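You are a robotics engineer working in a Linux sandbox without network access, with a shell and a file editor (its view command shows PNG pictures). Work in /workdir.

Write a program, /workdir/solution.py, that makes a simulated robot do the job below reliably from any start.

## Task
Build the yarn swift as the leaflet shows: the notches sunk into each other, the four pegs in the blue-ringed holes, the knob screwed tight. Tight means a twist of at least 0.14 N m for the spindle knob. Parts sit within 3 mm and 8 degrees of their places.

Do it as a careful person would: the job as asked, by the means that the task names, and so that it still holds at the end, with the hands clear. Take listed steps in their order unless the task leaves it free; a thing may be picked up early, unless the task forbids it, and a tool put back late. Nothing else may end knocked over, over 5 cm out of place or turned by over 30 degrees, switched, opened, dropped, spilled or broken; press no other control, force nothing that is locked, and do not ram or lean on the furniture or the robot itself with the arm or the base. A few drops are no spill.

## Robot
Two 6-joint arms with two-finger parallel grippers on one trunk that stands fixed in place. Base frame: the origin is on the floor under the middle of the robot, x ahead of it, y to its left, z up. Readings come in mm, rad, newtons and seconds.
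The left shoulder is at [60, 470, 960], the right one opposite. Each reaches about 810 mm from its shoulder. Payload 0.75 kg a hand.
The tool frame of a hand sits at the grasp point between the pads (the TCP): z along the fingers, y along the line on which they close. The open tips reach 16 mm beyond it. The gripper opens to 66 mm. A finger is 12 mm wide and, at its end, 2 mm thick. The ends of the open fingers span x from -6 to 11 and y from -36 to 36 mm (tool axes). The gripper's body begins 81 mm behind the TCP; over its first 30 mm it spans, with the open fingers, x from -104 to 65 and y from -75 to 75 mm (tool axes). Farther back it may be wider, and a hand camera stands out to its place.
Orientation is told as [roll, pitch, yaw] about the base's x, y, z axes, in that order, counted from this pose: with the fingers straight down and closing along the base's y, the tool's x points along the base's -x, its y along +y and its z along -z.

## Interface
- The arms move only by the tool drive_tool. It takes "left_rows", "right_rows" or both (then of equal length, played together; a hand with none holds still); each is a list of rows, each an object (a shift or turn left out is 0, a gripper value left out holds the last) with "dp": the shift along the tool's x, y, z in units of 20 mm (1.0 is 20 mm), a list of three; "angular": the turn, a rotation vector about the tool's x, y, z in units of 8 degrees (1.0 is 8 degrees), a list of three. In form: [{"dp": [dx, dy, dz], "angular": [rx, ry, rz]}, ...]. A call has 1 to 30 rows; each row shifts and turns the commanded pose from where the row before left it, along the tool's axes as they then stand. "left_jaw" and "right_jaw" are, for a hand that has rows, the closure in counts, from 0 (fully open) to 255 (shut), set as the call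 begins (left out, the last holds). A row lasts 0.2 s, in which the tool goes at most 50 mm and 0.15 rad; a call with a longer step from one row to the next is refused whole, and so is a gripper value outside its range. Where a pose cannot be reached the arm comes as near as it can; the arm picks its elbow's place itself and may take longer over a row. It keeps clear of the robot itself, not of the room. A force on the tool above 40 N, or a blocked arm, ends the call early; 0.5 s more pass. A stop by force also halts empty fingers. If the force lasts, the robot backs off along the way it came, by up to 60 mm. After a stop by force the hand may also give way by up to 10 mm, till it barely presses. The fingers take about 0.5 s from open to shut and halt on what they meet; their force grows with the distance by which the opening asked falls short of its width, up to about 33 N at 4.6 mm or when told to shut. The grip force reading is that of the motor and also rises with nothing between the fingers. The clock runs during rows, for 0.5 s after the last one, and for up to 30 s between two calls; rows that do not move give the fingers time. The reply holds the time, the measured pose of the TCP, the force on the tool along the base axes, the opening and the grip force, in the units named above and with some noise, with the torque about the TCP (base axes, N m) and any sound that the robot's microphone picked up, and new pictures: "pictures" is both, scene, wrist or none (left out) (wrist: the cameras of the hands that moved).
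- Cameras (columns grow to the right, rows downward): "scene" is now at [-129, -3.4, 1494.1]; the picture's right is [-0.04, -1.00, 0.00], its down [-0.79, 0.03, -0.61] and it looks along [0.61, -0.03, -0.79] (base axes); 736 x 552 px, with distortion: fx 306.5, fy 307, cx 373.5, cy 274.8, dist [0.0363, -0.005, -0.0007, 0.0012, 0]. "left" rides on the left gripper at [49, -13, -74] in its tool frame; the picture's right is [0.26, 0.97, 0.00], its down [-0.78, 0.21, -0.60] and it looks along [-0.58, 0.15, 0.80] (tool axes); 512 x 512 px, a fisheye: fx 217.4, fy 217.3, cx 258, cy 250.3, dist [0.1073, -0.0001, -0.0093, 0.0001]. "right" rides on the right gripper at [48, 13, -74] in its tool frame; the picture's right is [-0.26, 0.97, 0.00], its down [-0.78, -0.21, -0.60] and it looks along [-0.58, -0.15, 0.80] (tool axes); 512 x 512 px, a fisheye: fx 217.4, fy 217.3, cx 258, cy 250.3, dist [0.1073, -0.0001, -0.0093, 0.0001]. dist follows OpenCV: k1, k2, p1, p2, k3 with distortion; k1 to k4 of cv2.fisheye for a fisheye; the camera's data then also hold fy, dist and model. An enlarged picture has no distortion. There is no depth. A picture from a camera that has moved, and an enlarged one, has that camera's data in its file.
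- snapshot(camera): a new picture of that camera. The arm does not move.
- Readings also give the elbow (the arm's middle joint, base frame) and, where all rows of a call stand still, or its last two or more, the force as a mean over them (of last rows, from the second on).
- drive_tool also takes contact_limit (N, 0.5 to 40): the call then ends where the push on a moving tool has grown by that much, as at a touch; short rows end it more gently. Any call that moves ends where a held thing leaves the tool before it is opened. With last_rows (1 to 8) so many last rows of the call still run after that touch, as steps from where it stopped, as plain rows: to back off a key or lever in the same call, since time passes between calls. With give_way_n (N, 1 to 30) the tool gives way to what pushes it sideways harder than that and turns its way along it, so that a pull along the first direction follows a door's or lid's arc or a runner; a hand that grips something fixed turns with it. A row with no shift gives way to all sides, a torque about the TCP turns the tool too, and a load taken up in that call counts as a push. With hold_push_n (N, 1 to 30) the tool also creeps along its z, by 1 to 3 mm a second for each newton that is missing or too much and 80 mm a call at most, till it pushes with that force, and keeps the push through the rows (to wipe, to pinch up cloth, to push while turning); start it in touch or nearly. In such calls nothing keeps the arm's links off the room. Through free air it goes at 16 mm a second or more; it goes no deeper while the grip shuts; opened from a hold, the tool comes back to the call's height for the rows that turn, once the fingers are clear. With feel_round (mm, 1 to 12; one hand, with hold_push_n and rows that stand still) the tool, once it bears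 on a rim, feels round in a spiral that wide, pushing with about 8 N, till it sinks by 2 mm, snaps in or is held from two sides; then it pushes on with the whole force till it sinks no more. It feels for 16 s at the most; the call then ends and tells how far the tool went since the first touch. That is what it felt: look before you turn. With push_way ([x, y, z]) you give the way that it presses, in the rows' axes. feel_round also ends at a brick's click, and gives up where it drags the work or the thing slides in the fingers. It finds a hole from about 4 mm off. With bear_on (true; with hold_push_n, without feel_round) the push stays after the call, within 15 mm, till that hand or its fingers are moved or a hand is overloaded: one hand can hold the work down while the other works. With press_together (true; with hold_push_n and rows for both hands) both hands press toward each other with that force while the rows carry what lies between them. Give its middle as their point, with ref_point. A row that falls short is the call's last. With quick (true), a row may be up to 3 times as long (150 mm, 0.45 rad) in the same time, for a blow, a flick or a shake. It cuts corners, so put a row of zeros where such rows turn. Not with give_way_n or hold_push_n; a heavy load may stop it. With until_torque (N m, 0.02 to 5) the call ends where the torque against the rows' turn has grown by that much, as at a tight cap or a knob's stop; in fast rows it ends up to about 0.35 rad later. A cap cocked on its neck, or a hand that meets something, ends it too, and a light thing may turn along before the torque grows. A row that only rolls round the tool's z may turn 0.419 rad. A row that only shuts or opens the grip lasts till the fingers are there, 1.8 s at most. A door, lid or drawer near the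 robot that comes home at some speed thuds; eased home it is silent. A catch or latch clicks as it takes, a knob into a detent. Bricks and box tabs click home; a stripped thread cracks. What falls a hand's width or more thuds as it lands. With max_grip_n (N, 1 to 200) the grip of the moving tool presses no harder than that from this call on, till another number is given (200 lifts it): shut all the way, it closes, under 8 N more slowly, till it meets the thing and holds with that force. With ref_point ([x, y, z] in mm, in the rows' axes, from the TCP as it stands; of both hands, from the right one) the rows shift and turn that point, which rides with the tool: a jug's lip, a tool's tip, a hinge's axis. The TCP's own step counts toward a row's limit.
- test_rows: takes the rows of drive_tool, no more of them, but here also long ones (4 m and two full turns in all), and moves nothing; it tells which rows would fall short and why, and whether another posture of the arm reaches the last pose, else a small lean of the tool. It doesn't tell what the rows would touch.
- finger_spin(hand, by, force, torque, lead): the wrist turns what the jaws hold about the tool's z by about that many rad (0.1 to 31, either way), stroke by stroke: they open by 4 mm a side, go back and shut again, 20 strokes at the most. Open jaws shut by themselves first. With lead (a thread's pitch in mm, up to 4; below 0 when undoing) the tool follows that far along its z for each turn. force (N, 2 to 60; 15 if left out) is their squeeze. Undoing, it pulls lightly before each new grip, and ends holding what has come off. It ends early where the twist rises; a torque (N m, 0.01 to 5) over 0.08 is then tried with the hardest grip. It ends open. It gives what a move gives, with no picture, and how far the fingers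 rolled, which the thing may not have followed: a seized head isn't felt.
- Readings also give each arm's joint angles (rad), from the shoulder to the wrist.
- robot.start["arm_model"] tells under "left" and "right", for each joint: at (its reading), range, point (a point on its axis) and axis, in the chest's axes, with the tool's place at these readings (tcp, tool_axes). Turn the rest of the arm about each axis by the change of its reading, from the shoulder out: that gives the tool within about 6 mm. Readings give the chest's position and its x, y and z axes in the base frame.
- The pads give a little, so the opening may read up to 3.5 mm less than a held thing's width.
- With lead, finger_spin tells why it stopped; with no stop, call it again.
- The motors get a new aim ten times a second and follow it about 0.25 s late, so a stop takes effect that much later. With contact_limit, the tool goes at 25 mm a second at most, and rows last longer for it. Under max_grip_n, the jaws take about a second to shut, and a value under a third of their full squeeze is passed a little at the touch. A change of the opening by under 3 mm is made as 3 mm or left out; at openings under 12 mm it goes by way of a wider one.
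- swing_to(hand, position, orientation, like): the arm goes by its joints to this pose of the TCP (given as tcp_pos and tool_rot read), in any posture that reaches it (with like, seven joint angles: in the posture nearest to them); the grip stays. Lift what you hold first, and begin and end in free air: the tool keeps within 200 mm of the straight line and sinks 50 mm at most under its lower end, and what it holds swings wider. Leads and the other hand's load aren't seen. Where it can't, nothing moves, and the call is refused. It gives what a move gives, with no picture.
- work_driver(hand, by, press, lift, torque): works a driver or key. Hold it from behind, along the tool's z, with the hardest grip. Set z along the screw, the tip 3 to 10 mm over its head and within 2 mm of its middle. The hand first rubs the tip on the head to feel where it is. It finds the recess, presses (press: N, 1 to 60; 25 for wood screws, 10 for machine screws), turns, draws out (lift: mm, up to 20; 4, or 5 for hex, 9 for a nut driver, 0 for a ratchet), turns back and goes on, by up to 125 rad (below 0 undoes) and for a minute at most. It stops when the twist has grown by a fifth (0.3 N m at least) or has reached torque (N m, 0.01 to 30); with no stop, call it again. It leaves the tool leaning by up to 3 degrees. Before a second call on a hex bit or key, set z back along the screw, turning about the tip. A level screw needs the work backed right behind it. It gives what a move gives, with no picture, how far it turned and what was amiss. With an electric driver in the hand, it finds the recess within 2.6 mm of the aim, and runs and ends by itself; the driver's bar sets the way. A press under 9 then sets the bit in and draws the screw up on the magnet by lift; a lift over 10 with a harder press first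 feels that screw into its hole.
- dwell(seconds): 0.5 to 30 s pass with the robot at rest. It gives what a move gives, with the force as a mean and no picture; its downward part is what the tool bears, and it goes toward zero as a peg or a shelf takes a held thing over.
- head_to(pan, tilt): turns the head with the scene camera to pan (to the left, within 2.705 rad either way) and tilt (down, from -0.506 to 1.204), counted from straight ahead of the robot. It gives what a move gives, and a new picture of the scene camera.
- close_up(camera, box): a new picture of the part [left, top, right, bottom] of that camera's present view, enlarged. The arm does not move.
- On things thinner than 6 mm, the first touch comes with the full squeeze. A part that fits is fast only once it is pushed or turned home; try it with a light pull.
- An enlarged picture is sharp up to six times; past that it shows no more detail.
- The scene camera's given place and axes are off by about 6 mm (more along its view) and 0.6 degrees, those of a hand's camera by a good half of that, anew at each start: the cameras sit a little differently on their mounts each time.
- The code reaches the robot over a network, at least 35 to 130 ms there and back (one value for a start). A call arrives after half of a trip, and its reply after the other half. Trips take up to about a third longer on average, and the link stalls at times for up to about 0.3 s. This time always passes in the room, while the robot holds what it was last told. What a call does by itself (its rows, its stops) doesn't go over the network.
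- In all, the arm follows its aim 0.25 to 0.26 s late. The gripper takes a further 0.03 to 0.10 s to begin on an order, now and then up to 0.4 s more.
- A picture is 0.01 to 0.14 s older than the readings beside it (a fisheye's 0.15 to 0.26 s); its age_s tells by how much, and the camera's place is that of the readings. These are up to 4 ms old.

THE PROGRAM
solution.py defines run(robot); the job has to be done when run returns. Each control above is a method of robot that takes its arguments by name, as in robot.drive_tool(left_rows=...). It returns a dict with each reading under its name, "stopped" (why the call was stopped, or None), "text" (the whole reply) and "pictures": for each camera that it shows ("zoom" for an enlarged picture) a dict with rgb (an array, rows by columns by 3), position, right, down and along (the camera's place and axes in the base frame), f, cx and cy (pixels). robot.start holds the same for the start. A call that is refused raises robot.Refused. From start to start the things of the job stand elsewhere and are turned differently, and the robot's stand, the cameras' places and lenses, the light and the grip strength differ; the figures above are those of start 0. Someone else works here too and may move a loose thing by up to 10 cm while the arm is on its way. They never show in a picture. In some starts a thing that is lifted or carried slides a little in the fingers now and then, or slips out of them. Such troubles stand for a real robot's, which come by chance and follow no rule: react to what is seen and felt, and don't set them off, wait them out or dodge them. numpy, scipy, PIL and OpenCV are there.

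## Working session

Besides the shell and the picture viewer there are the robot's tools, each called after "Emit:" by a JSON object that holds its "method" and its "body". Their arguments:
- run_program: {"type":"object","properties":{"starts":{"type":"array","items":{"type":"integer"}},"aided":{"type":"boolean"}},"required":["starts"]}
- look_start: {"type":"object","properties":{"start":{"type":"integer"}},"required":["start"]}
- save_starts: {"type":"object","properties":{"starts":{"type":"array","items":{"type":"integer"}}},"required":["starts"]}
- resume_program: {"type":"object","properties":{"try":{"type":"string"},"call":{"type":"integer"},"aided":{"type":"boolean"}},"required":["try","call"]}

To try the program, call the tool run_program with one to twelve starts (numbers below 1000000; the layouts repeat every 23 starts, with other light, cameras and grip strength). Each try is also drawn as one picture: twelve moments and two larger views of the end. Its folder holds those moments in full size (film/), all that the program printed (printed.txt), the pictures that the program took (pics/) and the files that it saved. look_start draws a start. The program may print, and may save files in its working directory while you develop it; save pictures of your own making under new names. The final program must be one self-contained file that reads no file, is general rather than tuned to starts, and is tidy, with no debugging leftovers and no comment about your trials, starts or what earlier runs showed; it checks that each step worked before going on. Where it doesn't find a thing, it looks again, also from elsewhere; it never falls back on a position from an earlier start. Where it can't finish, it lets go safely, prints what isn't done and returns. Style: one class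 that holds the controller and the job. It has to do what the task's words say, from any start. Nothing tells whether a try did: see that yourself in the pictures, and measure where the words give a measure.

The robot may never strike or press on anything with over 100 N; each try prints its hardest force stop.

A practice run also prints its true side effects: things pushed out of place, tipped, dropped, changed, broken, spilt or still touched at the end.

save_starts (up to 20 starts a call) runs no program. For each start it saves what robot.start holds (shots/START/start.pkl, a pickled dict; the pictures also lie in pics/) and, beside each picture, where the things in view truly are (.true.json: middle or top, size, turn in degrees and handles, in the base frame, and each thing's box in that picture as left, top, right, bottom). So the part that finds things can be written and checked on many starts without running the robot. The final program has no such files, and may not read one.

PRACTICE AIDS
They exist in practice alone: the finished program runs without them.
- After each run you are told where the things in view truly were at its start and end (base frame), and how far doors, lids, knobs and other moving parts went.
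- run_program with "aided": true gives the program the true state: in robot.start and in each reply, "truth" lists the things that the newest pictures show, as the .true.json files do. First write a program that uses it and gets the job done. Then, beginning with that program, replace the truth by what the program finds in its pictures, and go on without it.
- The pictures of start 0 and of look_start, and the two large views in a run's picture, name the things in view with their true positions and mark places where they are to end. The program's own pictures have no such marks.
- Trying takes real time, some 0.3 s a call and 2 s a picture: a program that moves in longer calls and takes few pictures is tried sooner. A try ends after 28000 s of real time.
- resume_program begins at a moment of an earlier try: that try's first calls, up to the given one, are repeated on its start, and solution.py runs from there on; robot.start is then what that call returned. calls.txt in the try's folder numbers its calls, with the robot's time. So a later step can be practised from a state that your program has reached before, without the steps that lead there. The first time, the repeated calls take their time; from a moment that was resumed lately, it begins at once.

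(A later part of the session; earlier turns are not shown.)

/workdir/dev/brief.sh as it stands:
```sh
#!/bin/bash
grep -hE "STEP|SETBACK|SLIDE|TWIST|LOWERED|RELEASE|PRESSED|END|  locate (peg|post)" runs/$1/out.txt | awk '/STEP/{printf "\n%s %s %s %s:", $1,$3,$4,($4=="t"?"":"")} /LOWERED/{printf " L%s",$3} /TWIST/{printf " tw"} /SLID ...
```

Emit:
{"method": "run_program", "body": {"starts": [147,148,149,150,151,152,153,154,155,156,157,158]}}

```text
start 147: the program ran to its end; ended at 896 s after 473 calls; force stops 0; side effects: none; picture: runs/060_start147/film.png
truly, at the start (base frame, mm): long swift foot middle [409.0, -12.0, 785.0], turned -62.0 degrees; short swift foot middle [379.0, 274.0, 750.0], turned 172.0 degrees; tall spacer middle [365.0, -207.0, 755.0], turned 158.0 degrees; lower swift arm middle [324.0, 443.0, 749.0], turned 9.0 degrees; upper swift arm middle [377.0, 343.0, 749.0], turned 0.0 degrees; nylon washer middle [189.0, 25.0, 745.0], turned -109.0 degrees; skein peg middle [503.0, -207.0, 802.0], turned -68.0 degrees; skein peg middle [519.0, -247.0, 802.0], turned -68.0 degrees; skein peg middle [535.0, -287.0, 802.0], turned -68.0 degrees; skein peg middle [551.0, -327.0, 802.0], turned -68.0 degrees; yarn guide post middle [567.0, -367.0, 810.0], turned -68.0 degrees; spindle knob middle [313.0, -379.0, 751.0], turned -77.0 degrees; swift leaflet middle [719.0, -38.0, 873.0], turned -89.0 degrees
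truly, at the end (base frame, mm): long swift foot middle [412.0, -58.0, 785.0], turned -19.0 degrees; short swift foot middle [374.0, -45.0, 750.0], turned -111.0 degrees; tall spacer middle [374.0, -45.0, 775.0], turned 139.0 degrees; lower swift arm middle [374.0, -45.0, 799.0], turned -151.0 degrees; upper swift arm middle [374.0, -45.0, 799.0], turned 118.0 degrees; nylon washer middle [374.0, -45.0, 813.0], turned 73.0 degrees; skein peg middle [279.0, -98.0, 847.0], turned 118.0 degrees; skein peg middle [470.0, 7.0, 847.0], turned 27.0 degrees; skein peg middle [322.0, 50.0, 847.0], turned 27.0 degrees; skein peg middle [426.0, -144.0, 847.0], turned 116.0 degrees; yarn guide post middle [545.0, -105.0, 806.0], turned -19.0 degrees; spindle knob middle [374.0, -45.0, 830.0], turned 28.0 degrees
short foot: the long foot is not where it was
The swift is built.

start 148: the program crashed; ended at 268 s after 127 calls; force stops 0; side effects: none; picture: runs/060_start148/film.png
truly, at the start (base frame, mm): long swift foot middle [497.0, -104.0, 785.0], turned -92.0 degrees; short swift foot middle [378.0, -71.0, 750.0], turned -83.0 degrees; tall spacer middle [574.0, -135.0, 755.0], turned -155.0 degrees; lower swift arm middle [417.0, 396.0, 749.0], turned 24.0 degrees; upper swift arm middle [448.0, 208.0, 749.0], turned -2.0 degrees; nylon washer middle [525.0, -410.0, 745.0], turned -145.0 degrees; skein peg middle [601.0, -286.0, 802.0], turned -90.0 degrees; skein peg middle [601.0, -329.0, 802.0], turned -90.0 degrees; skein peg middle [601.0, -372.0, 802.0], turned -90.0 degrees; skein peg middle [600.0, -415.0, 802.0], turned -90.0 degrees; yarn guide post middle [600.0, -458.0, 810.0], turned -90.0 degrees; spindle knob middle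 [324.0, -295.0, 751.0], turned -129.0 degrees; peg block middle [601.0, -372.0, 752.0], turned -90.0 degrees; swift leaflet middle [756.0, 51.0, 873.0], turned -93.0 degrees
truly, at the end (base frame, mm): long swift foot middle [402.0, -79.0, 785.0], turned -61.0 degrees; short swift foot middle [382.0, -44.0, 750.0], turned -150.0 degrees; tall spacer middle [383.0, -44.0, 775.0], turned 144.0 degrees; lower swift arm middle [417.0, 396.0, 749.0], turned 24.0 degrees; upper swift arm middle [448.0, 208.0, 749.0], turned -2.0 degrees; skein peg middle [601.0, -286.0, 802.0], turned -90.0 degrees; skein peg middle [601.0, -329.0, 802.0], turned -90.0 degrees; skein peg middle [601.0, -372.0, 802.0], turned -90.0 degrees; skein peg middle [600.0, -415.0, 802.0], turned -90.0 degrees; yarn guide post middle [600.0, -458.0, 810.0], turned -90.0 degrees; spindle knob middle [324.0, -295.0, 751.0], turned -129.0 degrees; swift leaflet middle [756.0, 51.0, 873.0], turned -93.0 degrees; peg block middle [601.0, -372.0, 752.0], turned -90.0 degrees
Traceback (most recent call last):
  File "solution.py", line 2034, in run
    begin(robot).build()
    ~~~~~~~~~~~~~~~~~~^^
  File "solution.py", line 1900, in build
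    self.do(step)
    ~~~~~~~^^^^^^
  File "solution.py", line 2005, in do
    try: super().do(step)
         ~~~~~~~~~~^^^^^^
  File "solution.py", line 1889, in do
    self.mount(self.parts[step])
    ~~~~~~~~~~^^^^^^^^^^^^^^^^^^
  File "solution.py", line 1809, in mount
    arm = self.fetch(part, world(parent) @ seat)
  File "solution.py", line 1623, in fetch
    plan, holder = self.plan(part, seat, True), self.holder(part)
                   ~~~~~~~~~^^^^^^^^^^^^^^^^^^
  File "solution.py", line 1395, in plan
    grips, cost = (inverse(part.pose)[None], np.zeros(1)) if holder else self.grips_for(arm, part, to_mount)
                                                                         ~~~~~~~~~~~~~~^^^^^^^^^^^^^^^^^^^^^
  File "solution.py", line 1381, in grips_for
    grips, cost = grips_of(part, to_mount, world(part)[2, :3])
                  ~~~~~~~~^^^^^^^^^^^^^^^^^^^^^^^^^^^^^^^^^^^^
  File "solution.py", line 852, in grips_of
    grips = face @ np.array([grip_at(point, heading, lean * DEG, up @ face[:3, :3]) for point, heading, lean, _ in ways])
            ~~~~~^~~~~~~~~~~~~~~~~~~~~~~~~~~~~~~~~~~~~~~~~~~~~~~~~~~~~~~~~~~~~~~~~~~~~~~~~~~~~~~~~~~~~~~~~~~~~~~~~~~~~~~~
ValueError: matmul: Input operand 1 has a mismatch in its core dimension 0, with gufunc signature (n?,k),(k,m?)->(n?,m?) (size 0 is different from 4)

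start 149: the program crashed; ended at 301 s after 126 calls; force stops 0; side effects: none; picture: runs/060_start149/film.png
truly, at the start (base frame, mm): long swift foot middle [429.0, -93.0, 785.0], turned 180.0 degrees; short swift foot middle [483.0, 113.0, 750.0], turned 21.0 degrees; tall spacer middle [384.0, -203.0, 755.0], turned -95.0 degrees; lower swift arm middle [534.0, 469.0, 749.0], turned -25.0 degrees; upper swift arm middle [484.0, 306.0, 749.0], turned -170.0 degrees; nylon washer middle [282.0, 11.0, 745.0], turned -170.0 degrees; skein peg middle [577.0, -174.0, 802.0], turned -121.0 degrees; skein peg middle [555.0, -211.0, 802.0], turned -121.0 degrees; skein peg middle [533.0, -248.0, 802.0], turned -121.0 degrees; skein peg middle [510.0, -284.0, 802.0], turned -121.0 degrees; yarn guide post middle [488.0, -321.0, 810.0], turned -121.0 degrees; spindle knob middle [374.0, -431.0, 751.0], turned 52.0 degrees; peg block middle [533.0, -248.0, 752.0], turned -121.0 degrees
truly, at the end (base frame, mm): long swift foot middle [410.0, -20.0, 785.0], turned -15.0 degrees; short swift foot middle [371.0, -9.0, 750.0], turned -106.0 degrees; tall spacer middle [371.0, -10.0, 775.0], turned 99.0 degrees; lower swift arm middle [534.0, 469.0, 749.0], turned -25.0 degrees; upper swift arm middle [484.0, 306.0, 749.0], turned -170.0 degrees; nylon washer middle [267.0, 200.0, 745.0], turned 115.0 degrees; skein peg middle [577.0, -174.0, 802.0], turned -121.0 degrees; skein peg middle [533.0, -248.0, 802.0], turned -121.0 degrees; skein peg middle [510.0, -284.0, 802.0], turned -121.0 degrees; yarn guide post middle [488.0, -321.0, 810.0], turned -121.0 degrees; spindle knob middle [374.0, -431.0, 751.0], turned 52.0 degrees; peg block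 middle [533.0, -248.0, 752.0], turned -121.0 degrees; swift leaflet middle [764.0, -107.0, 873.0], turned -90.0 degrees
Traceback (most recent call last):
  File "solution.py", line 2034, in run
    begin(robot).build()
    ~~~~~~~~~~~~~~~~~~^^
  File "solution.py", line 1900, in build
    self.do(step)
    ~~~~~~~^^^^^^
  File "solution.py", line 2005, in do
    try: super().do(step)
         ~~~~~~~~~~^^^^^^
  File "solution.py", line 1889, in do
    self.mount(self.parts[step])
    ~~~~~~~~~~^^^^^^^^^^^^^^^^^^
  File "solution.py", line 1809, in mount
    arm = self.fetch(part, world(parent) @ seat)
  File "solution.py", line 1623, in fetch
    plan, holder = self.plan(part, seat, True), self.holder(part)
                   ~~~~~~~~~^^^^^^^^^^^^^^^^^^
  File "solution.py", line 1395, in plan
    grips, cost = (inverse(part.pose)[None], np.zeros(1)) if holder else self.grips_for(arm, part, to_mount)
                                                                         ~~~~~~~~~~~~~~^^^^^^^^^^^^^^^^^^^^^
  File "solution.py", line 1381, in grips_for
    grips, cost = grips_of(part, to_mount, world(part)[2, :3])
                  ~~~~~~~~^^^^^^^^^^^^^^^^^^^^^^^^^^^^^^^^^^^^
  File "solution.py", line 852, in grips_of
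    grips = face @ np.array([grip_at(point, heading, lean * DEG, up @ face[:3, :3]) for point, heading, lean, _ in ways])
            ~~~~~^~~~~~~~~~~~~~~~~~~~~~~~~~~~~~~~~~~~~~~~~~~~~~~~~~~~~~~~~~~~~~~~~~~~~~~~~~~~~~~~~~~~~~~~~~~~~~~~~~~~~~~~
ValueError: matmul: Input operand 1 has a mismatch in its core dimension 0, with gufunc signature (n?,k),(k,m?)->(n?,m?) (size 0 is different from 4)

start 150: the program crashed; ended at 272 s after 126 calls; force stops 0; side effects: none; picture: runs/060_start150/film.png
truly, at the start (base frame, mm): long swift foot middle [529.0, -95.0, 785.0], turned 148.0 degrees; short swift foot middle [395.0, 106.0, 750.0], turned 153.0 degrees; tall spacer middle [336.0, -11.0, 755.0], turned -30.0 degrees; lower swift arm middle [471.0, 373.0, 749.0], turned -180.0 degrees; upper swift arm middle [439.0, 319.0, 749.0], turned 2.0 degrees; nylon washer middle [343.0, -221.0, 745.0], turned 112.0 degrees; skein peg middle [636.0, -284.0, 802.0], turned -126.0 degrees; skein peg middle [611.0, -319.0, 802.0], turned -126.0 degrees; skein peg middle [586.0, -354.0, 802.0], turned -126.0 degrees; skein peg middle [561.0, -389.0, 802.0], turned -126.0 degrees; yarn guide post middle [536.0, -424.0, 810.0], turned -126.0 degrees; spindle knob middle [318.0, -485.0, 751.0], turned 23.0 degrees
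truly, at the end (base frame, mm): long swift foot middle [421.0, -49.0, 785.0], turned -30.0 degrees; short swift foot middle [386.0, -29.0, 750.0], turned -120.0 degrees; tall spacer middle [386.0, -30.0, 775.0], turned 60.0 degrees; lower swift arm middle [471.0, 373.0, 749.0], turned -180.0 degrees; upper swift arm middle [439.0, 319.0, 749.0], turned 2.0 degrees; nylon washer middle [343.0, -221.0, 745.0], turned 112.0 degrees; skein peg middle [636.0, -284.0, 802.0], turned -126.0 degrees; skein peg middle [611.0, -319.0, 802.0], turned -126.0 degrees; skein peg middle [586.0, -354.0, 802.0], turned -126.0 degrees; skein peg middle [561.0, -389.0, 802.0], turned -126.0 degrees; spindle knob middle [318.0, -485.0, 751.0], turned 23.0 degrees; swift leaflet middle [804.0, -18.0, 873.0], turned -93.0 degrees
Traceback (most recent call last):
  File "solution.py", line 2034, in run
    begin(robot).build()
    ~~~~~~~~~~~~~~~~~~^^
  File "solution.py", line 1900, in build
    self.do(step)
    ~~~~~~~^^^^^^
  File "solution.py", line 2005, in do
    try: super().do(step)
         ~~~~~~~~~~^^^^^^
  File "solution.py", line 1889, in do
    self.mount(self.parts[step])
    ~~~~~~~~~~^^^^^^^^^^^^^^^^^^
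  File "solution.py", line 1809, in mount
    arm = self.fetch(part, world(parent) @ seat)
  File "solution.py", line 1623, in fetch
    plan, holder = self.plan(part, seat, True), self.holder(part)
                   ~~~~~~~~~^^^^^^^^^^^^^^^^^^
  File "solution.py", line 1395, in plan
    grips, cost = (inverse(part.pose)[None], np.zeros(1)) if holder else self.grips_for(arm, part, to_mount)
                                                                         ~~~~~~~~~~~~~~^^^^^^^^^^^^^^^^^^^^^
  File "solution.py", line 1381, in grips_for
    grips, cost = grips_of(part, to_mount, world(part)[2, :3])
                  ~~~~~~~~^^^^^^^^^^^^^^^^^^^^^^^^^^^^^^^^^^^^
  File "solution.py", line 852, in grips_of
    grips = face @ np.array([grip_at(point, heading, lean * DEG, up @ face[:3, :3]) for point, heading, lean, _ in ways])
            ~~~~~^~~~~~~~~~~~~~~~~~~~~~~~~~~~~~~~~~~~~~~~~~~~~~~~~~~~~~~~~~~~~~~~~~~~~~~~~~~~~~~~~~~~~~~~~~~~~~~~~~~~~~~~
ValueError: matmul: Input operand 1 has a mismatch in its core dimension 0, with gufunc signature (n?,k),(k,m?)->(n?,m?) (size 0 is different from 4)

start 151: the program ran to its end; ended at 840 s after 419 calls; force stops 0; side effects: none; picture: runs/060_start151/film.png
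truly, at the start (base frame, mm): long swift foot middle [505.0, -80.0, 785.0], turned 59.0 degrees; short swift foot middle [401.0, 133.0, 750.0], turned 165.0 degrees; tall spacer middle [311.0, -195.0, 755.0], turned 73.0 degrees; lower swift arm middle [449.0, 360.0, 749.0], turned -14.0 degrees; upper swift arm middle [506.0, 213.0, 749.0], turned 1.0 degrees; nylon washer middle [536.0, -278.0, 745.0], turned -101.0 degrees; skein peg middle [574.0, -374.0, 802.0], turned -125.0 degrees; skein peg middle [549.0, -409.0, 802.0], turned -125.0 degrees; skein peg middle [524.0, -445.0, 802.0], turned -125.0 degrees; skein peg middle [499.0, -480.0, 802.0], turned -125.0 degrees; yarn guide post middle [474.0, -515.0, 810.0], turned -125.0 degrees; spindle knob middle [299.0, -311.0, 751.0], turned 61.0 degrees; peg block middle [524.0, -445.0, 752.0], turned -125.0 degrees
truly, at the end (base frame, mm): long swift foot middle [376.0, -56.0, 785.0], turned -71.0 degrees; short swift foot middle [363.0, -19.0, 750.0], turned 19.0 degrees; lower swift arm middle [364.0, -18.0, 799.0], turned 154.0 degrees; upper swift arm middle [364.0, -18.0, 799.0], turned -116.0 degrees; nylon washer middle [364.0, -18.0, 813.0], turned -82.0 degrees; skein peg middle [461.0, -67.0, 847.0], turned -26.0 degrees; skein peg middle [264.0, 30.0, 847.0], turned -10.0 degrees; skein peg middle [317.0, -118.0, 847.0], turned 67.0 degrees; skein peg middle [412.0, 79.0, 847.0], turned 63.0 degrees; yarn guide post middle [422.0, -191.0, 806.0], turned 109.0 degrees; spindle knob middle [364.0, -18.0, 830.0], turned 124.0 degrees; peg block middle [522.0, -445.0, 752.0], turned -125.0 degrees
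lower arm: the lower arm has slipped out of the fingers
The swift is built.

start 152: the program crashed; ended at 274 s after 126 calls; force stops 0; side effects: none; picture: runs/060_start152/film.png
truly, at the start (base frame, mm): long swift foot middle [432.0, 10.0, 785.0], turned -162.0 degrees; short swift foot middle [416.0, 179.0, 750.0], turned -157.0 degrees; tall spacer middle [411.0, -329.0, 755.0], turned 155.0 degrees; lower swift arm middle [422.0, 477.0, 749.0], turned -154.0 degrees; upper swift arm middle [526.0, 325.0, 749.0], turned 3.0 degrees; nylon washer middle [587.0, -91.0, 745.0], turned -81.0 degrees; skein peg middle [522.0, -284.0, 802.0], turned -64.0 degrees; skein peg middle [542.0, -323.0, 802.0], turned -64.0 degrees; skein peg middle [561.0, -361.0, 802.0], turned -64.0 degrees; skein peg middle [580.0, -400.0, 802.0], turned -64.0 degrees; yarn guide post middle [599.0, -438.0, 810.0], turned -64.0 degrees; spindle knob middle [481.0, -105.0, 751.0], turned -54.0 degrees; peg block middle [561.0, -361.0, 752.0], turned -64.0 degrees
truly, at the end (base frame, mm): long swift foot middle [374.0, -57.0, 785.0], turned -90.0 degrees; short swift foot middle [374.0, -17.0, 750.0], turned 179.0 degrees; tall spacer middle [374.0, -17.0, 775.0], turned -157.0 degrees; lower swift arm middle [422.0, 477.0, 749.0], turned -154.0 degrees; upper swift arm middle [526.0, 325.0, 749.0], turned 3.0 degrees; nylon washer middle [587.0, -91.0, 745.0], turned -81.0 degrees; skein peg middle [522.0, -284.0, 802.0], turned -64.0 degrees; skein peg middle [542.0, -323.0, 802.0], turned -64.0 degrees; skein peg middle [561.0, -361.0, 802.0], turned -64.0 degrees; skein peg middle [580.0, -400.0, 802.0], turned -64.0 degrees; yarn guide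 post middle [599.0, -438.0, 810.0], turned -64.0 degrees; spindle knob middle [494.0, -203.0, 751.0], turned -84.0 degrees; peg block middle [561.0, -361.0, 752.0], turned -64.0 degrees; swift leaflet middle [803.0, 32.0, 873.0], turned -88.0 degrees
Traceback (most recent call last):
  File "solution.py", line 2034, in run
    begin(robot).build()
    ~~~~~~~~~~~~~~~~~~^^
  File "solution.py", line 1900, in build
    self.do(step)
    ~~~~~~~^^^^^^
  File "solution.py", line 2005, in do
    try: super().do(step)
         ~~~~~~~~~~^^^^^^
  File "solution.py", line 1889, in do
    self.mount(self.parts[step])
    ~~~~~~~~~~^^^^^^^^^^^^^^^^^^
  File "solution.py", line 1809, in mount
    arm = self.fetch(part, world(parent) @ seat)
  File "solution.py", line 1623, in fetch
    plan, holder = self.plan(part, seat, True), self.holder(part)
                   ~~~~~~~~~^^^^^^^^^^^^^^^^^^
  File "solution.py", line 1395, in plan
    grips, cost = (inverse(part.pose)[None], np.zeros(1)) if holder else self.grips_for(arm, part, to_mount)
                                                                         ~~~~~~~~~~~~~~^^^^^^^^^^^^^^^^^^^^^
  File "solution.py", line 1381, in grips_for
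    grips, cost = grips_of(part, to_mount, world(part)[2, :3])
                  ~~~~~~~~^^^^^^^^^^^^^^^^^^^^^^^^^^^^^^^^^^^^
  File "solution.py", line 852, in grips_of
    grips = face @ np.array([grip_at(point, heading, lean * DEG, up @ face[:3, :3]) for point, heading, lean, _ in ways])
            ~~~~~^~~~~~~~~~~~~~~~~~~~~~~~~~~~~~~~~~~~~~~~~~~~~~~~~~~~~~~~~~~~~~~~~~~~~~~~~~~~~~~~~~~~~~~~~~~~~~~~~~~~~~~~
ValueError: matmul: Input operand 1 has a mismatch in its core dimension 0, with gufunc signature (n?,k),(k,m?)->(n?,m?) (size 0 is different from 4)

start 153: the program ran to its end; ended at 935 s after 461 calls; force stops 0; side effects: none; picture: runs/060_start153/film.png
truly, at the start (base frame, mm): long swift foot middle [404.0, -32.0, 785.0], turned 76.0 degrees; short swift foot middle [414.0, 182.0, 750.0], turned 5.0 degrees; tall spacer middle [337.0, -238.0, 755.0], turned 152.0 degrees; lower swift arm middle [457.0, 352.0, 749.0], turned -176.0 degrees; upper swift arm middle [459.0, 276.0, 749.0], turned 5.0 degrees; nylon washer middle [533.0, -164.0, 745.0], turned 4.0 degrees; skein peg middle [541.0, -224.0, 802.0], turned -87.0 degrees; skein peg middle [543.0, -267.0, 802.0], turned -87.0 degrees; skein peg middle [544.0, -310.0, 802.0], turned -87.0 degrees; skein peg middle [546.0, -353.0, 802.0], turned -87.0 degrees; yarn guide post middle [548.0, -396.0, 810.0], turned -87.0 degrees; spindle knob middle [449.0, -472.0, 751.0], turned -9.0 degrees; peg block middle [544.0, -310.0, 752.0], turned -87.0 degrees
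truly, at the end (base frame, mm): long swift foot middle [364.0, -36.0, 785.0], turned -97.0 degrees; short swift foot middle [368.0, 3.0, 750.0], turned 173.0 degrees; lower swift arm middle [369.0, 3.0, 799.0], turned 130.0 degrees; upper swift arm middle [369.0, 3.0, 799.0], turned 40.0 degrees; nylon washer middle [369.0, 3.0, 813.0], turned 10.0 degrees; skein peg middle [436.0, -80.0, 847.0], turned -128.0 degrees; skein peg middle [298.0, 88.0, 847.0], turned 26.0 degrees; skein peg middle [453.0, 74.0, 847.0], turned 38.0 degrees; skein peg middle [284.0, -67.0, 847.0], turned -51.0 degrees; yarn guide post middle [346.0, -177.0, 806.0], turned 84.0 degrees; spindle knob middle [369.0, 3.0, 830.0], turned 53.0 degrees
long foot: the long foot has slipped out of the fingers
peg 1: the lower arm is not where it was
peg 2: the peg 2 is not to be seen
The swift is built.

start 154: the program crashed; ended at 240 s after 105 calls; force stops 0; side effects: none; picture: runs/060_start154/film.png
truly, at the start (base frame, mm): long swift foot middle [460.0, -50.0, 785.0], turned -171.0 degrees; short swift foot middle [399.0, 166.0, 750.0], turned 174.0 degrees; tall spacer middle [298.0, -269.0, 755.0], turned 74.0 degrees; lower swift arm middle [563.0, 377.0, 749.0], turned 172.0 degrees; upper swift arm middle [554.0, 279.0, 749.0], turned -7.0 degrees; nylon washer middle [374.0, -281.0, 745.0], turned -170.0 degrees; skein peg middle [628.0, -303.0, 802.0], turned -110.0 degrees; skein peg middle [613.0, -344.0, 802.0], turned -110.0 degrees; skein peg middle [599.0, -384.0, 802.0], turned -110.0 degrees; skein peg middle [584.0, -424.0, 802.0], turned -110.0 degrees; yarn guide post middle [569.0, -465.0, 810.0], turned -110.0 degrees; spindle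 knob middle [490.0, -384.0, 751.0], turned -146.0 degrees
truly, at the end (base frame, mm): long swift foot middle [387.0, -41.0, 785.0], turned -89.0 degrees; short swift foot middle [386.0, -2.0, 750.0], turned 1.0 degrees; tall spacer middle [386.0, -1.0, 775.0], turned -15.0 degrees; lower swift arm middle [563.0, 377.0, 749.0], turned 172.0 degrees; upper swift arm middle [554.0, 279.0, 749.0], turned -7.0 degrees; nylon washer middle [374.0, -281.0, 745.0], turned -170.0 degrees; skein peg middle [628.0, -303.0, 802.0], turned -110.0 degrees; skein peg middle [613.0, -344.0, 802.0], turned -110.0 degrees; skein peg middle [599.0, -384.0, 802.0], turned -110.0 degrees; skein peg middle [584.0, -424.0, 802.0], turned -110.0 degrees; yarn guide post middle [569.0, -465.0, 810.0], turned -110.0 degrees; spindle knob middle [490.0, -384.0, 751.0], turned -146.0 degrees; swift leaflet middle [773.0, -6.0, 873.0], turned -86.0 degrees
Traceback (most recent call last):
  File "solution.py", line 2034, in run
    begin(robot).build()
    ~~~~~~~~~~~~~~~~~~^^
  File "solution.py", line 1900, in build
    self.do(step)
    ~~~~~~~^^^^^^
  File "solution.py", line 2005, in do
    try: super().do(step)
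         ~~~~~~~~~~^^^^^^
  File "solution.py", line 1889, in do
    self.mount(self.parts[step])
    ~~~~~~~~~~^^^^^^^^^^^^^^^^^^
  File "solution.py", line 1809, in mount
    arm = self.fetch(part, world(parent) @ seat)
  File "solution.py", line 1623, in fetch
    plan, holder = self.plan(part, seat, True), self.holder(part)
                   ~~~~~~~~~^^^^^^^^^^^^^^^^^^
  File "solution.py", line 1395, in plan
    grips, cost = (inverse(part.pose)[None], np.zeros(1)) if holder else self.grips_for(arm, part, to_mount)
                                                                         ~~~~~~~~~~~~~~^^^^^^^^^^^^^^^^^^^^^
  File "solution.py", line 1381, in grips_for
    grips, cost = grips_of(part, to_mount, world(part)[2, :3])
                  ~~~~~~~~^^^^^^^^^^^^^^^^^^^^^^^^^^^^^^^^^^^^
  File "solution.py", line 852, in grips_of
    grips = face @ np.array([grip_at(point, heading, lean * DEG, up @ face[:3, :3]) for point, heading, lean, _ in ways])
            ~~~~~^~~~~~~~~~~~~~~~~~~~~~~~~~~~~~~~~~~~~~~~~~~~~~~~~~~~~~~~~~~~~~~~~~~~~~~~~~~~~~~~~~~~~~~~~~~~~~~~~~~~~~~~
ValueError: matmul: Input operand 1 has a mismatch in its core dimension 0, with gufunc signature (n?,k),(k,m?)->(n?,m?) (size 0 is different from 4)

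start 155: the program ran to its end; ended at 924 s after 484 calls; force stops 0; side effects: none; picture: runs/060_start155/film.png
truly, at the start (base frame, mm): long swift foot middle [383.0, -294.0, 785.0], turned -109.0 degrees; short swift foot middle [380.0, 34.0, 750.0], turned -90.0 degrees; tall spacer middle [301.0, -48.0, 755.0], turned -78.0 degrees; lower swift arm middle [473.0, 449.0, 749.0], turned -148.0 degrees; upper swift arm middle [504.0, 289.0, 749.0], turned -4.0 degrees; nylon washer middle [568.0, -153.0, 745.0], turned 179.0 degrees; skein peg middle [522.0, -240.0, 802.0], turned -84.0 degrees; skein peg middle [527.0, -283.0, 802.0], turned -84.0 degrees; skein peg middle [532.0, -326.0, 802.0], turned -84.0 degrees; skein peg middle [537.0, -368.0, 802.0], turned -84.0 degrees; yarn guide post middle [542.0, -411.0, 810.0], turned -84.0 degrees; spindle knob middle [411.0, -532.0, 751.0], turned -43.0 degrees; peg block middle [532.0, -326.0, 752.0], turned -84.0 degrees; swift leaflet middle [725.0, 20.0, 873.0], turned -86.0 degrees
truly, at the end (base frame, mm): long swift foot middle [361.0, -43.0, 785.0], turned -111.0 degrees; short swift foot middle [375.0, -6.0, 750.0], turned -20.0 degrees; lower swift arm middle [376.0, -5.0, 799.0], turned -64.0 degrees; upper swift arm middle [376.0, -5.0, 799.0], turned -154.0 degrees; nylon washer middle [375.0, -6.0, 813.0], turned 166.0 degrees; skein peg middle [327.0, 93.0, 847.0], turned 26.0 degrees; skein peg middle [422.0, -105.0, 847.0], turned 24.0 degrees; skein peg middle [474.0, 43.0, 847.0], turned 27.0 degrees; skein peg middle [277.0, -52.0, 847.0], turned -66.0 degrees; yarn guide post middle [310.0, -176.0, 806.0], turned -111.0 degrees; spindle knob middle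 [376.0, -6.0, 830.0], turned 26.0 degrees
upper arm: there is no free way for the left hand
The swift is built.

start 156: the program ran to its end; ended at 866 s after 480 calls; force stops 0; side effects: sw high arm is still touched; picture: runs/060_start156/film.png
truly, at the start (base frame, mm): long swift foot middle [532.0, -5.0, 785.0], turned 95.0 degrees; short swift foot middle [630.0, 17.0, 750.0], turned -106.0 degrees; tall spacer middle [614.0, -215.0, 755.0], turned 17.0 degrees; lower swift arm middle [599.0, 450.0, 749.0], turned 18.0 degrees; upper swift arm middle [538.0, 264.0, 749.0], turned 20.0 degrees; nylon washer middle [375.0, -158.0, 745.0], turned 136.0 degrees; skein peg middle [560.0, -279.0, 802.0], turned -75.0 degrees; skein peg middle [571.0, -321.0, 802.0], turned -75.0 degrees; skein peg middle [582.0, -362.0, 802.0], turned -75.0 degrees; skein peg middle [593.0, -404.0, 802.0], turned -75.0 degrees; yarn guide post middle [604.0, -446.0, 810.0], turned -75.0 degrees; spindle knob middle [486.0, -224.0, 751.0], turned 23.0 degrees; peg block middle [582.0, -362.0, 752.0], turned -75.0 degrees
truly, at the end (base frame, mm): long swift foot middle [424.0, -41.0, 785.0], turned -26.0 degrees; short swift foot middle [388.0, -24.0, 750.0], turned 64.0 degrees; tall spacer middle [389.0, -23.0, 775.0], turned 169.0 degrees; lower swift arm middle [388.0, -23.0, 798.0], turned -161.0 degrees; upper swift arm middle [388.0, -24.0, 860.0], turned 109.0 degrees; nylon washer middle [379.0, -248.0, 745.0], turned 136.0 degrees; skein peg middle [560.0, -279.0, 802.0], turned -75.0 degrees; skein peg middle [571.0, -321.0, 802.0], turned -75.0 degrees; skein peg middle [582.0, -362.0, 802.0], turned -75.0 degrees; skein peg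 middle [593.0, -404.0, 802.0], turned -75.0 degrees; yarn guide post middle [604.0, -446.0, 810.0], turned -75.0 degrees; spindle knob middle [486.0, -224.0, 751.0], turned 23.0 degrees; peg block middle [582.0, -362.0, 752.0], turned -75.0 degrees; swift leaflet middle [827.0, -36.0, 873.0], turned -96.0 degrees
short foot: the short foot has slipped out of the fingers
upper arm: the upper arm does not sit in its place
upper arm: the upper arm does not sit in its place
upper arm: the upper arm does not sit in its place
upper arm: the upper arm does not sit in its place
upper arm: the upper arm does not sit in its place
upper arm: the upper arm does not sit in its place
upper arm: the long foot is not where it was
upper arm: the long foot is not where it was
The right hand is not clear: the long foot is not where it was
Not done: upper arm, washer, knob, peg 1, peg 2, peg 3, peg 4, post, final check

start 157: the program crashed; ended at 301 s after 130 calls; force stops 0; side effects: none; picture: runs/060_start157/film.png
truly, at the start (base frame, mm): long swift foot middle [493.0, -112.0, 785.0], turned 84.0 degrees; short swift foot middle [432.0, 152.0, 750.0], turned 19.0 degrees; tall spacer middle [411.0, -176.0, 755.0], turned -119.0 degrees; lower swift arm middle [450.0, 383.0, 749.0], turned -30.0 degrees; upper swift arm middle [454.0, 252.0, 749.0], turned 0.0 degrees; nylon washer middle [295.0, -172.0, 745.0], turned -87.0 degrees; skein peg middle [615.0, -328.0, 802.0], turned -128.0 degrees; skein peg middle [589.0, -362.0, 802.0], turned -128.0 degrees; skein peg middle [563.0, -396.0, 802.0], turned -128.0 degrees; skein peg middle [536.0, -430.0, 802.0], turned -128.0 degrees; yarn guide post middle [510.0, -464.0, 810.0], turned -128.0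 degrees; spindle knob middle [281.0, -445.0, 751.0], turned 116.0 degrees; peg block middle [563.0, -396.0, 752.0], turned -128.0 degrees; swift leaflet middle [711.0, -51.0, 873.0], turned -93.0 degrees
truly, at the end (base frame, mm): long swift foot middle [419.0, -46.0, 785.0], turned -30.0 degrees; short swift foot middle [383.0, -26.0, 750.0], turned -120.0 degrees; tall spacer middle [384.0, -26.0, 775.0], turned -14.0 degrees; lower swift arm middle [384.0, -27.0, 799.0], turned -165.0 degrees; upper swift arm middle [454.0, 252.0, 749.0], turned 0.0 degrees; nylon washer middle [295.0, -172.0, 745.0], turned -87.0 degrees; skein peg middle [615.0, -328.0, 802.0], turned -128.0 degrees; skein peg middle [589.0, -362.0, 802.0], turned -128.0 degrees; skein peg middle [563.0, -396.0, 802.0], turned -128.0 degrees; skein peg middle [536.0, -430.0, 802.0], turned -128.0 degrees; yarn guide post middle [510.0, -464.0, 810.0], turned -128.0 degrees; spindle knob middle [281.0, -445.0, 751.0], turned 116.0 degrees; swift leaflet middle [711.0, -51.0, 873.0], turned -93.0 degrees; peg block middle [563.0, -396.0, 752.0], turned -128.0 degrees
Traceback (most recent call last):
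  File "solution.py", line 2034, in run
    begin(robot).build()
    ~~~~~~~~~~~~~~~~~~^^
  File "solution.py", line 1900, in build
    self.do(step)
    ~~~~~~~^^^^^^
  File "solution.py", line 2005, in do
    try: super().do(step)
         ~~~~~~~~~~^^^^^^
  File "solution.py", line 1889, in do
    self.mount(self.parts[step])
    ~~~~~~~~~~^^^^^^^^^^^^^^^^^^
  File "solution.py", line 1809, in mount
    arm = self.fetch(part, world(parent) @ seat)
  File "solution.py", line 1623, in fetch
    plan, holder = self.plan(part, seat, True), self.holder(part)
                   ~~~~~~~~~^^^^^^^^^^^^^^^^^^
  File "solution.py", line 1395, in plan
    grips, cost = (inverse(part.pose)[None], np.zeros(1)) if holder else self.grips_for(arm, part, to_mount)
                                                                         ~~~~~~~~~~~~~~^^^^^^^^^^^^^^^^^^^^^
  File "solution.py", line 1381, in grips_for
    grips, cost = grips_of(part, to_mount, world(part)[2, :3])
                  ~~~~~~~~^^^^^^^^^^^^^^^^^^^^^^^^^^^^^^^^^^^^
  File "solution.py", line 852, in grips_of
    grips = face @ np.array([grip_at(point, heading, lean * DEG, up @ face[:3, :3]) for point, heading, lean, _ in ways])
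            ~~~~~^~~~~~~~~~~~~~~~~~~~~~~~~~~~~~~~~~~~~~~~~~~~~~~~~~~~~~~~~~~~~~~~~~~~~~~~~~~~~~~~~~~~~~~~~~~~~~~~~~~~~~~~
ValueError: matmul: Input operand 1 has a mismatch in its core dimension 0, with gufunc signature (n?,k),(k,m?)->(n?,m?) (size 0 is different from 4)

start 158: the program ran to its end; ended at 819 s after 408 calls; force stops 0; side effects: none; picture: runs/060_start158/film.png
truly, at the start (base frame, mm): long swift foot middle [505.0, 103.0, 785.0], turned 12.0 degrees; short swift foot middle [624.0, 224.0, 750.0], turned 0.0 degrees; tall spacer middle [488.0, -429.0, 755.0], turned 134.0 degrees; lower swift arm middle [552.0, 418.0, 749.0], turned -5.0 degrees; upper swift arm middle [581.0, 314.0, 749.0], turned 2.0 degrees; nylon washer middle [370.0, -89.0, 745.0], turned 142.0 degrees; skein peg middle [636.0, -172.0, 802.0], turned -101.0 degrees; skein peg middle [628.0, -214.0, 802.0], turned -101.0 degrees; skein peg middle [620.0, -256.0, 802.0], turned -101.0 degrees; skein peg middle [611.0, -298.0, 802.0], turned -101.0 degrees; yarn guide post middle [603.0, -340.0, 810.0], turned -101.0 degrees; spindle knob middle [469.0, -290.0, 751.0], turned 91.0 degrees
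truly, at the end (base frame, mm): long swift foot middle [413.0, -29.0, 785.0], turned -20.0 degrees; short swift foot middle [375.0, -15.0, 750.0], turned -111.0 degrees; lower swift arm middle [376.0, -14.0, 799.0], turned -163.0 degrees; upper swift arm middle [376.0, -14.0, 799.0], turned -72.0 degrees; nylon washer middle [376.0, -14.0, 813.0], turned -27.0 degrees; skein peg middle [480.0, 18.0, 847.0], turned -72.0 degrees; skein peg middle [271.0, -46.0, 847.0], turned 106.0 degrees; skein peg middle [408.0, -120.0, 847.0], turned -74.0 degrees; skein peg middle [342.0, 89.0, 847.0], turned 16.0 degrees; yarn guide post middle [546.0, -78.0, 806.0], turned -21.0 degrees; spindle knob middle [376.0, -15.0, 830.0], turned -53.0 degrees
The swift is built.
```

```bash
cd /workdir && for s in 148 152 157; do echo == $s; grep -h "locate \(lower\|upper\) arm None" runs/060_start$s/out.txt | awk '{print $3,$6,$7,$(NF-2),$(NF-1),$NF}' | head -12 | tr '\n' ';'; echo; done; dev/brief.sh 060_start156; awk -F'[][]' '$2>=1' runs/060_start156/out.txt | grep -n "STEP upper" | head -2
```

```text
== 148
upper [0.78 195.00] [456 207 740];upper [0.47 201.00] [421 208 740];upper [0.47 159.00] [455 200 755];upper [0.84 93.00] [456 207 758];upper [0.62 98.00] [414 207 758];upper [0.64 76.00] [528 205 758];lower [0.83 186.00] [423 394 740];lower [0.47 191.00] [391 380 740];lower [0.46 143.00] [653 -745 755];lower [0.87 85.00] [422 394 758];lower [0.58 86.00] [395 381 758];lower [0.59 79.00] [489 425 758];
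== 152
upper [0.81 185.00] [518 330 740];upper [0.52 225.00] [518 340 755];upper [0.80 150.00] [519 322 755];upper [0.67 140.00] [579 325 755];upper [0.64 159.00] [474 320 755];upper [0.83 99.00] [519 330 758];upper [0.58 113.00] [477 328 758];upper [0.57 87.00] [561 333 758];lower [0.78 187.00] [415 481 740];lower [0.45 141.00] [650 -660 755];lower [0.47 135.00] [713 677 755];lower [0.85 86.00] [415 482 758];
== 157
upper [0.80 192.00] [455 242 740];upper [0.84 92.00] [456 242 758];upper [0.61 98.00] [406 242 758];upper [0.58 86.00] [526 242 758];lower [0.86 272.00] [450 370 740];lower [0.47 286.00] [405 396 740];lower [0.49 246.00] [511 335 740];lower [0.46 147.00] [626 -735 755];lower [0.90 184.00] [443 358 755];lower [0.46 142.00] [623 605 755];lower [0.88 182.00] [451 369 758];lower [0.69 192.00] [408 394 758];

[0] overview t :
[29] long foot :
[62] short foot : L2 !! sl
[132] short foot : sl L14 R(-0.2 0.9 13.0) P0.8
[162] spacer t : L14 R(-0.3 0.2 0.8)
[187] lower arm : L8 R(0.7 -1.0 1.0)
[208] upper arm : L17 R(0.2 0.6 12.9) P8.7 !!
[251] upper arm : L7 R(0.1 0.4 11.5) P8.5 !!
[300] upper arm : L9 R(0.9 0.3 11.9) P9.2 !!
[337] upper arm : L14 R(0.4 0.5 10.0) P8.6 !!
[380] upper arm : L9 R(-0.1 1.1 14.8) P9.5 !!
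[416] upper arm : L9 R(0.4 0.4 13.1) P8.7 !!
[454] upper arm : L2 !!
[476] upper arm : L2 !! L2
[480] END ['upper arm', 'washer', 'knob', 'peg 1', 'peg 2', 'peg 3', 'peg 4', 'post', 'final check'] t 866.2 cpu 91 arms -133.9
274:[208] STEP upper arm t 433.6
317:[251] STEP upper arm t 514.0
```

```bash
cd /workdir && for s in 147 153 155; do echo == $s; grep -B4 -A1 "SETBACK" runs/060_start$s/out.txt | cut -c1-200; done; echo == 156; awk -F'[][]' '$2>=454' runs/060_start156/out.txt | grep -v "  gap"| cut -c1-200 | head -40; grep -h EYE runs/060*/out.txt
```

```text
== 147
[104]   move [0.6 -1.5 5.8 -0.5 -0.2 0.2] F [-2 4 5] gap 35.5 h [10.2 8.4 17.8]
[105]   move [0.2 -0.9 3.7 -0.5 -0.3 0.0] F [4 -5 -2] gap 35.5 h [11.0 9.2 27.5]
[106] look left hand [0.0 0.0 0.0 0.0 0.0 0.0] | long foot 0.44 [0.0 0.0 0.0 0.0 0.0 0.0] | short foot 0.92 [-0.0 0.0 0.0 0.1 -0.0 -0.0] 
[106] LOWERED 45 calls
[106] SETBACK Setback('the long foot is not where it was')
[106] RECOVER
== 153
[40]   gap  F [1 3 0] gap 35.5
[41]   move [-1.5 -1.5 -5.1 -0.5 0.5 0.1] F [1 0 -4] gap 35.5
[42] look right hand [0.0 0.0 0.0 0.0 0.0 0.0] | long foot 0.98 [0.4 -0.1 0.6 -0.6 -0.3 -0.0] 
[43]   ! drive_tool ['stopped in row 4 (right hand): the held thing left the tool; the commanded pose is now the measured one']
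[44] SETBACK Setback('the long foot has slipped out of the fingers')
[44] RECOVER
--
[310]   move [-2.6 0.0 -3.7 -0.1 0.4 0.0] F [-0 1 -6] gap 12.6 h [0.6 0.2 18.3]
[311]   locate peg 1 right [0.83 115.00] [-0.2 -0.2 -0.1 -0.3 0.3 -0.0] at [435 -78 811]
[311] look right hand [0.1 -0.1 0.3 0.0 0.0 0.0] | long foot 0.97 [1.4 -0.2 0.0 0.0 -0.0 -0.3] | peg 1 0.84 [-0.2 0.3 0.1 0.5 0.1 -0.0] | lower arm 0.43 [0.1 0.1 0.0 -0.0 -0.1 0.8] 
[311] LOWERED 10 calls
[311] SETBACK Setback('the lower arm is not where it was')
[311] RECOVER
--
[343]   move [-0.3 -0.2 1.4 0.2 -0.3 0.1] F [2 0 -3] gap 25.5
[344] look right hand [-0.0 0.1 -0.2 -0.0 0.0 -0.0] | long foot 0.99 [-0.1 1.0 -0.0 0.0 0.0 0.0] | lower arm 0.99 [-0.1 -0.1 -0.1 -0.0 0.2 -0.7] 
[344]   locate peg 1 lower arm [0.89 76.00] [0.1 -0.1 -0.5 0.2 -0.3 0.0] at [432 -85 792]
[344] STEP peg 2 t 713.6
[344] SETBACK Setback('the peg 2 is not to be seen')
[344] RECOVER
== 155
[160]   gap  F [-1 0 2] gap 29.5
[161]   move [0.7 -0.6 0.6 -0.1 -0.1 -0.0] F [2 -1 -4] gap 29.5
[162] look left hand [0.0 0.0 0.0 0.0 0.0 0.0] | upper arm 0.99 [0.1 -0.2 -0.2 -0.6 0.2 0.1] | lower arm 0.00 [0.0 0.0 0.0 0.0 0.0 0.0] 
[162] LOWERED 0 calls
[162] SETBACK Setback('there is no free way for the left hand')
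[162] RECOVER
== 156
[454]   locate lower arm long foot [0.90 494.00] [0.4 -0.1 -0.0 -0.2 -0.0 0.2] at [388 -16 790]
[454] SURVEY missing set() cpu 88
[454] STEP upper arm t 832.5
[454] TAKE upper arm right cost 6.2 at [-0 -0 17] z [0.71 0.00 -0.71] cpu 88
[456] travel [1.4 -0.1 -0.6 0.0 -0.2 -0.1] F [-2 -2 1] gap 39.5
[457] look right hand [-0.1 0.1 -0.1 -0.2 0.0 0.2] | long foot 0.67 [1.1 0.4 -0.0 0.0 -0.0 -0.4] | lower arm 0.74 [0.0 0.1 -0.1 0.1 0.6 0.4] 
[458]   move [-0.4 -0.8 -0.1 0.1 0.0 -0.1] F [1 1 1] gap 39.5
[459] look right hand [-0.0 -0.0 -0.0 -0.0 -0.0 0.0] | long foot 1.00 [-0.1 0.1 -0.0 0.0 -0.0 0.0] | lower arm 0.70 [0.0 0.0 -0.0 0.1 0.1 -0.1] 
[460]   move [1.8 0.6 3.5 0.3 -0.3 -0.3] F [-1 -0 3] gap 39.7
[461]   move [1.9 0.5 3.5 0.3 -0.3 -0.1] F [-2 -1 6] gap 39.7
[462]   move [1.9 0.5 3.2 0.5 -0.2 -0.2] F [-0 -2 9] gap 39.7
[463]   move [2.0 0.7 3.3 0.2 -0.1 0.1] F [-4 -4 10] gap 39.7
[465]   move [-1.1 -1.4 -5.8 -0.5 0.4 -0.2] F [0 0 -3] gap 29.6
[466] look right hand [-0.1 0.1 0.0 0.0 0.1 -0.0] | upper arm 0.74 [0.9 -0.1 -0.0 -0.0 -0.8 0.1] | lower arm 0.66 [0.0 0.1 -0.0 -0.2 -0.1 -0.0] 
[467] travel [-2.0 -1.4 -3.8 -0.7 0.5 0.2] F [0 2 -4] gap 29.6 h [-0.9 2.8 47.2]
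[468] look right hand [0.0 -0.0 0.0 0.0 0.0 0.0] | long foot 0.24 [-1.1 -0.5 0.0 0.0 0.0 0.4] | upper arm 0.75 [-0.0 0.0 0.0 0.0 -0.0 -0.0] | lower arm 0.70 [0.0 0.0 0.0 -0.0 -0.0 -0.1] 
[468] LOWERED 2 calls
[468] SETBACK Setback('the long foot is not where it was')
[468] RECOVER
[470]   move [-0.1 -0.4 -3.4 -0.0 -0.0 -0.0] F [0 0 -3] gap 29.6
[471]   move [-0.4 0.1 -1.8 0.1 0.0 -0.1] F [0 0 -4] gap 29.6
[476]   locate lower arm long foot [0.76 189.00] [0.3 -0.3 -0.1 0.1 -0.2 0.2] at [387 -17 790]
[476] SURVEY missing set() cpu 90
[476] STEP upper arm t 861.2
[477] travel [-2.1 0.8 -1.7 -0.3 0.2 0.4] F [-0 -0 1] gap 29.6 h [1.3 1.9 49.3]
[478] look right hand [-0.0 -0.0 -0.1 -0.1 0.0 0.1] | long foot 0.33 [0.1 0.9 -0.0 0.0 -0.0 -0.2] | upper arm 0.77 [0.2 -0.2 -0.2 -0.6 0.4 -0.4] | lower arm 0.70 [-0.1 0.0 -0.1 -0.0 0.5 0.4] 
[478] LOWERED 2 calls
[478] SETBACK Setback('the long foot is not where it was')
[479] travel [1.9 0.1 1.9 0.2 -0.3 0.1] F [0 1 -3] gap 29.6 h [-1.0 -1.7 52.9]
[480] look right hand [0.1 0.0 0.1 -0.0 0.0 0.0] | long foot 0.41 [-0.0 0.2 0.0 0.0 0.0 0.1] | upper arm 0.75 [0.0 -0.0 -0.0 -0.0 0.0 0.0] | lower arm 0.70 [-0.0 0.0 0.0 -0.0 0.1 -0.3] 
[480] LOWERED 2 calls
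[480] END ['upper arm', 'washer', 'knob', 'peg 1', 'peg 2', 'peg 3', 'peg 4', 'post', 'final check'] t 866.2 cpu 91 arms -133.9
[467] EYE 0.0 model yaw 160.2
[413] EYE 0.0 model yaw -71.9
[444] EYE 22.9 model yaw -97.6
[455] EYE 0.0 model yaw -97.4
[465] EYE -45.8 model yaw 69.2
[478] EYE -2.3 model yaw 69.3
[402] EYE 0.0 model yaw 159.9
```

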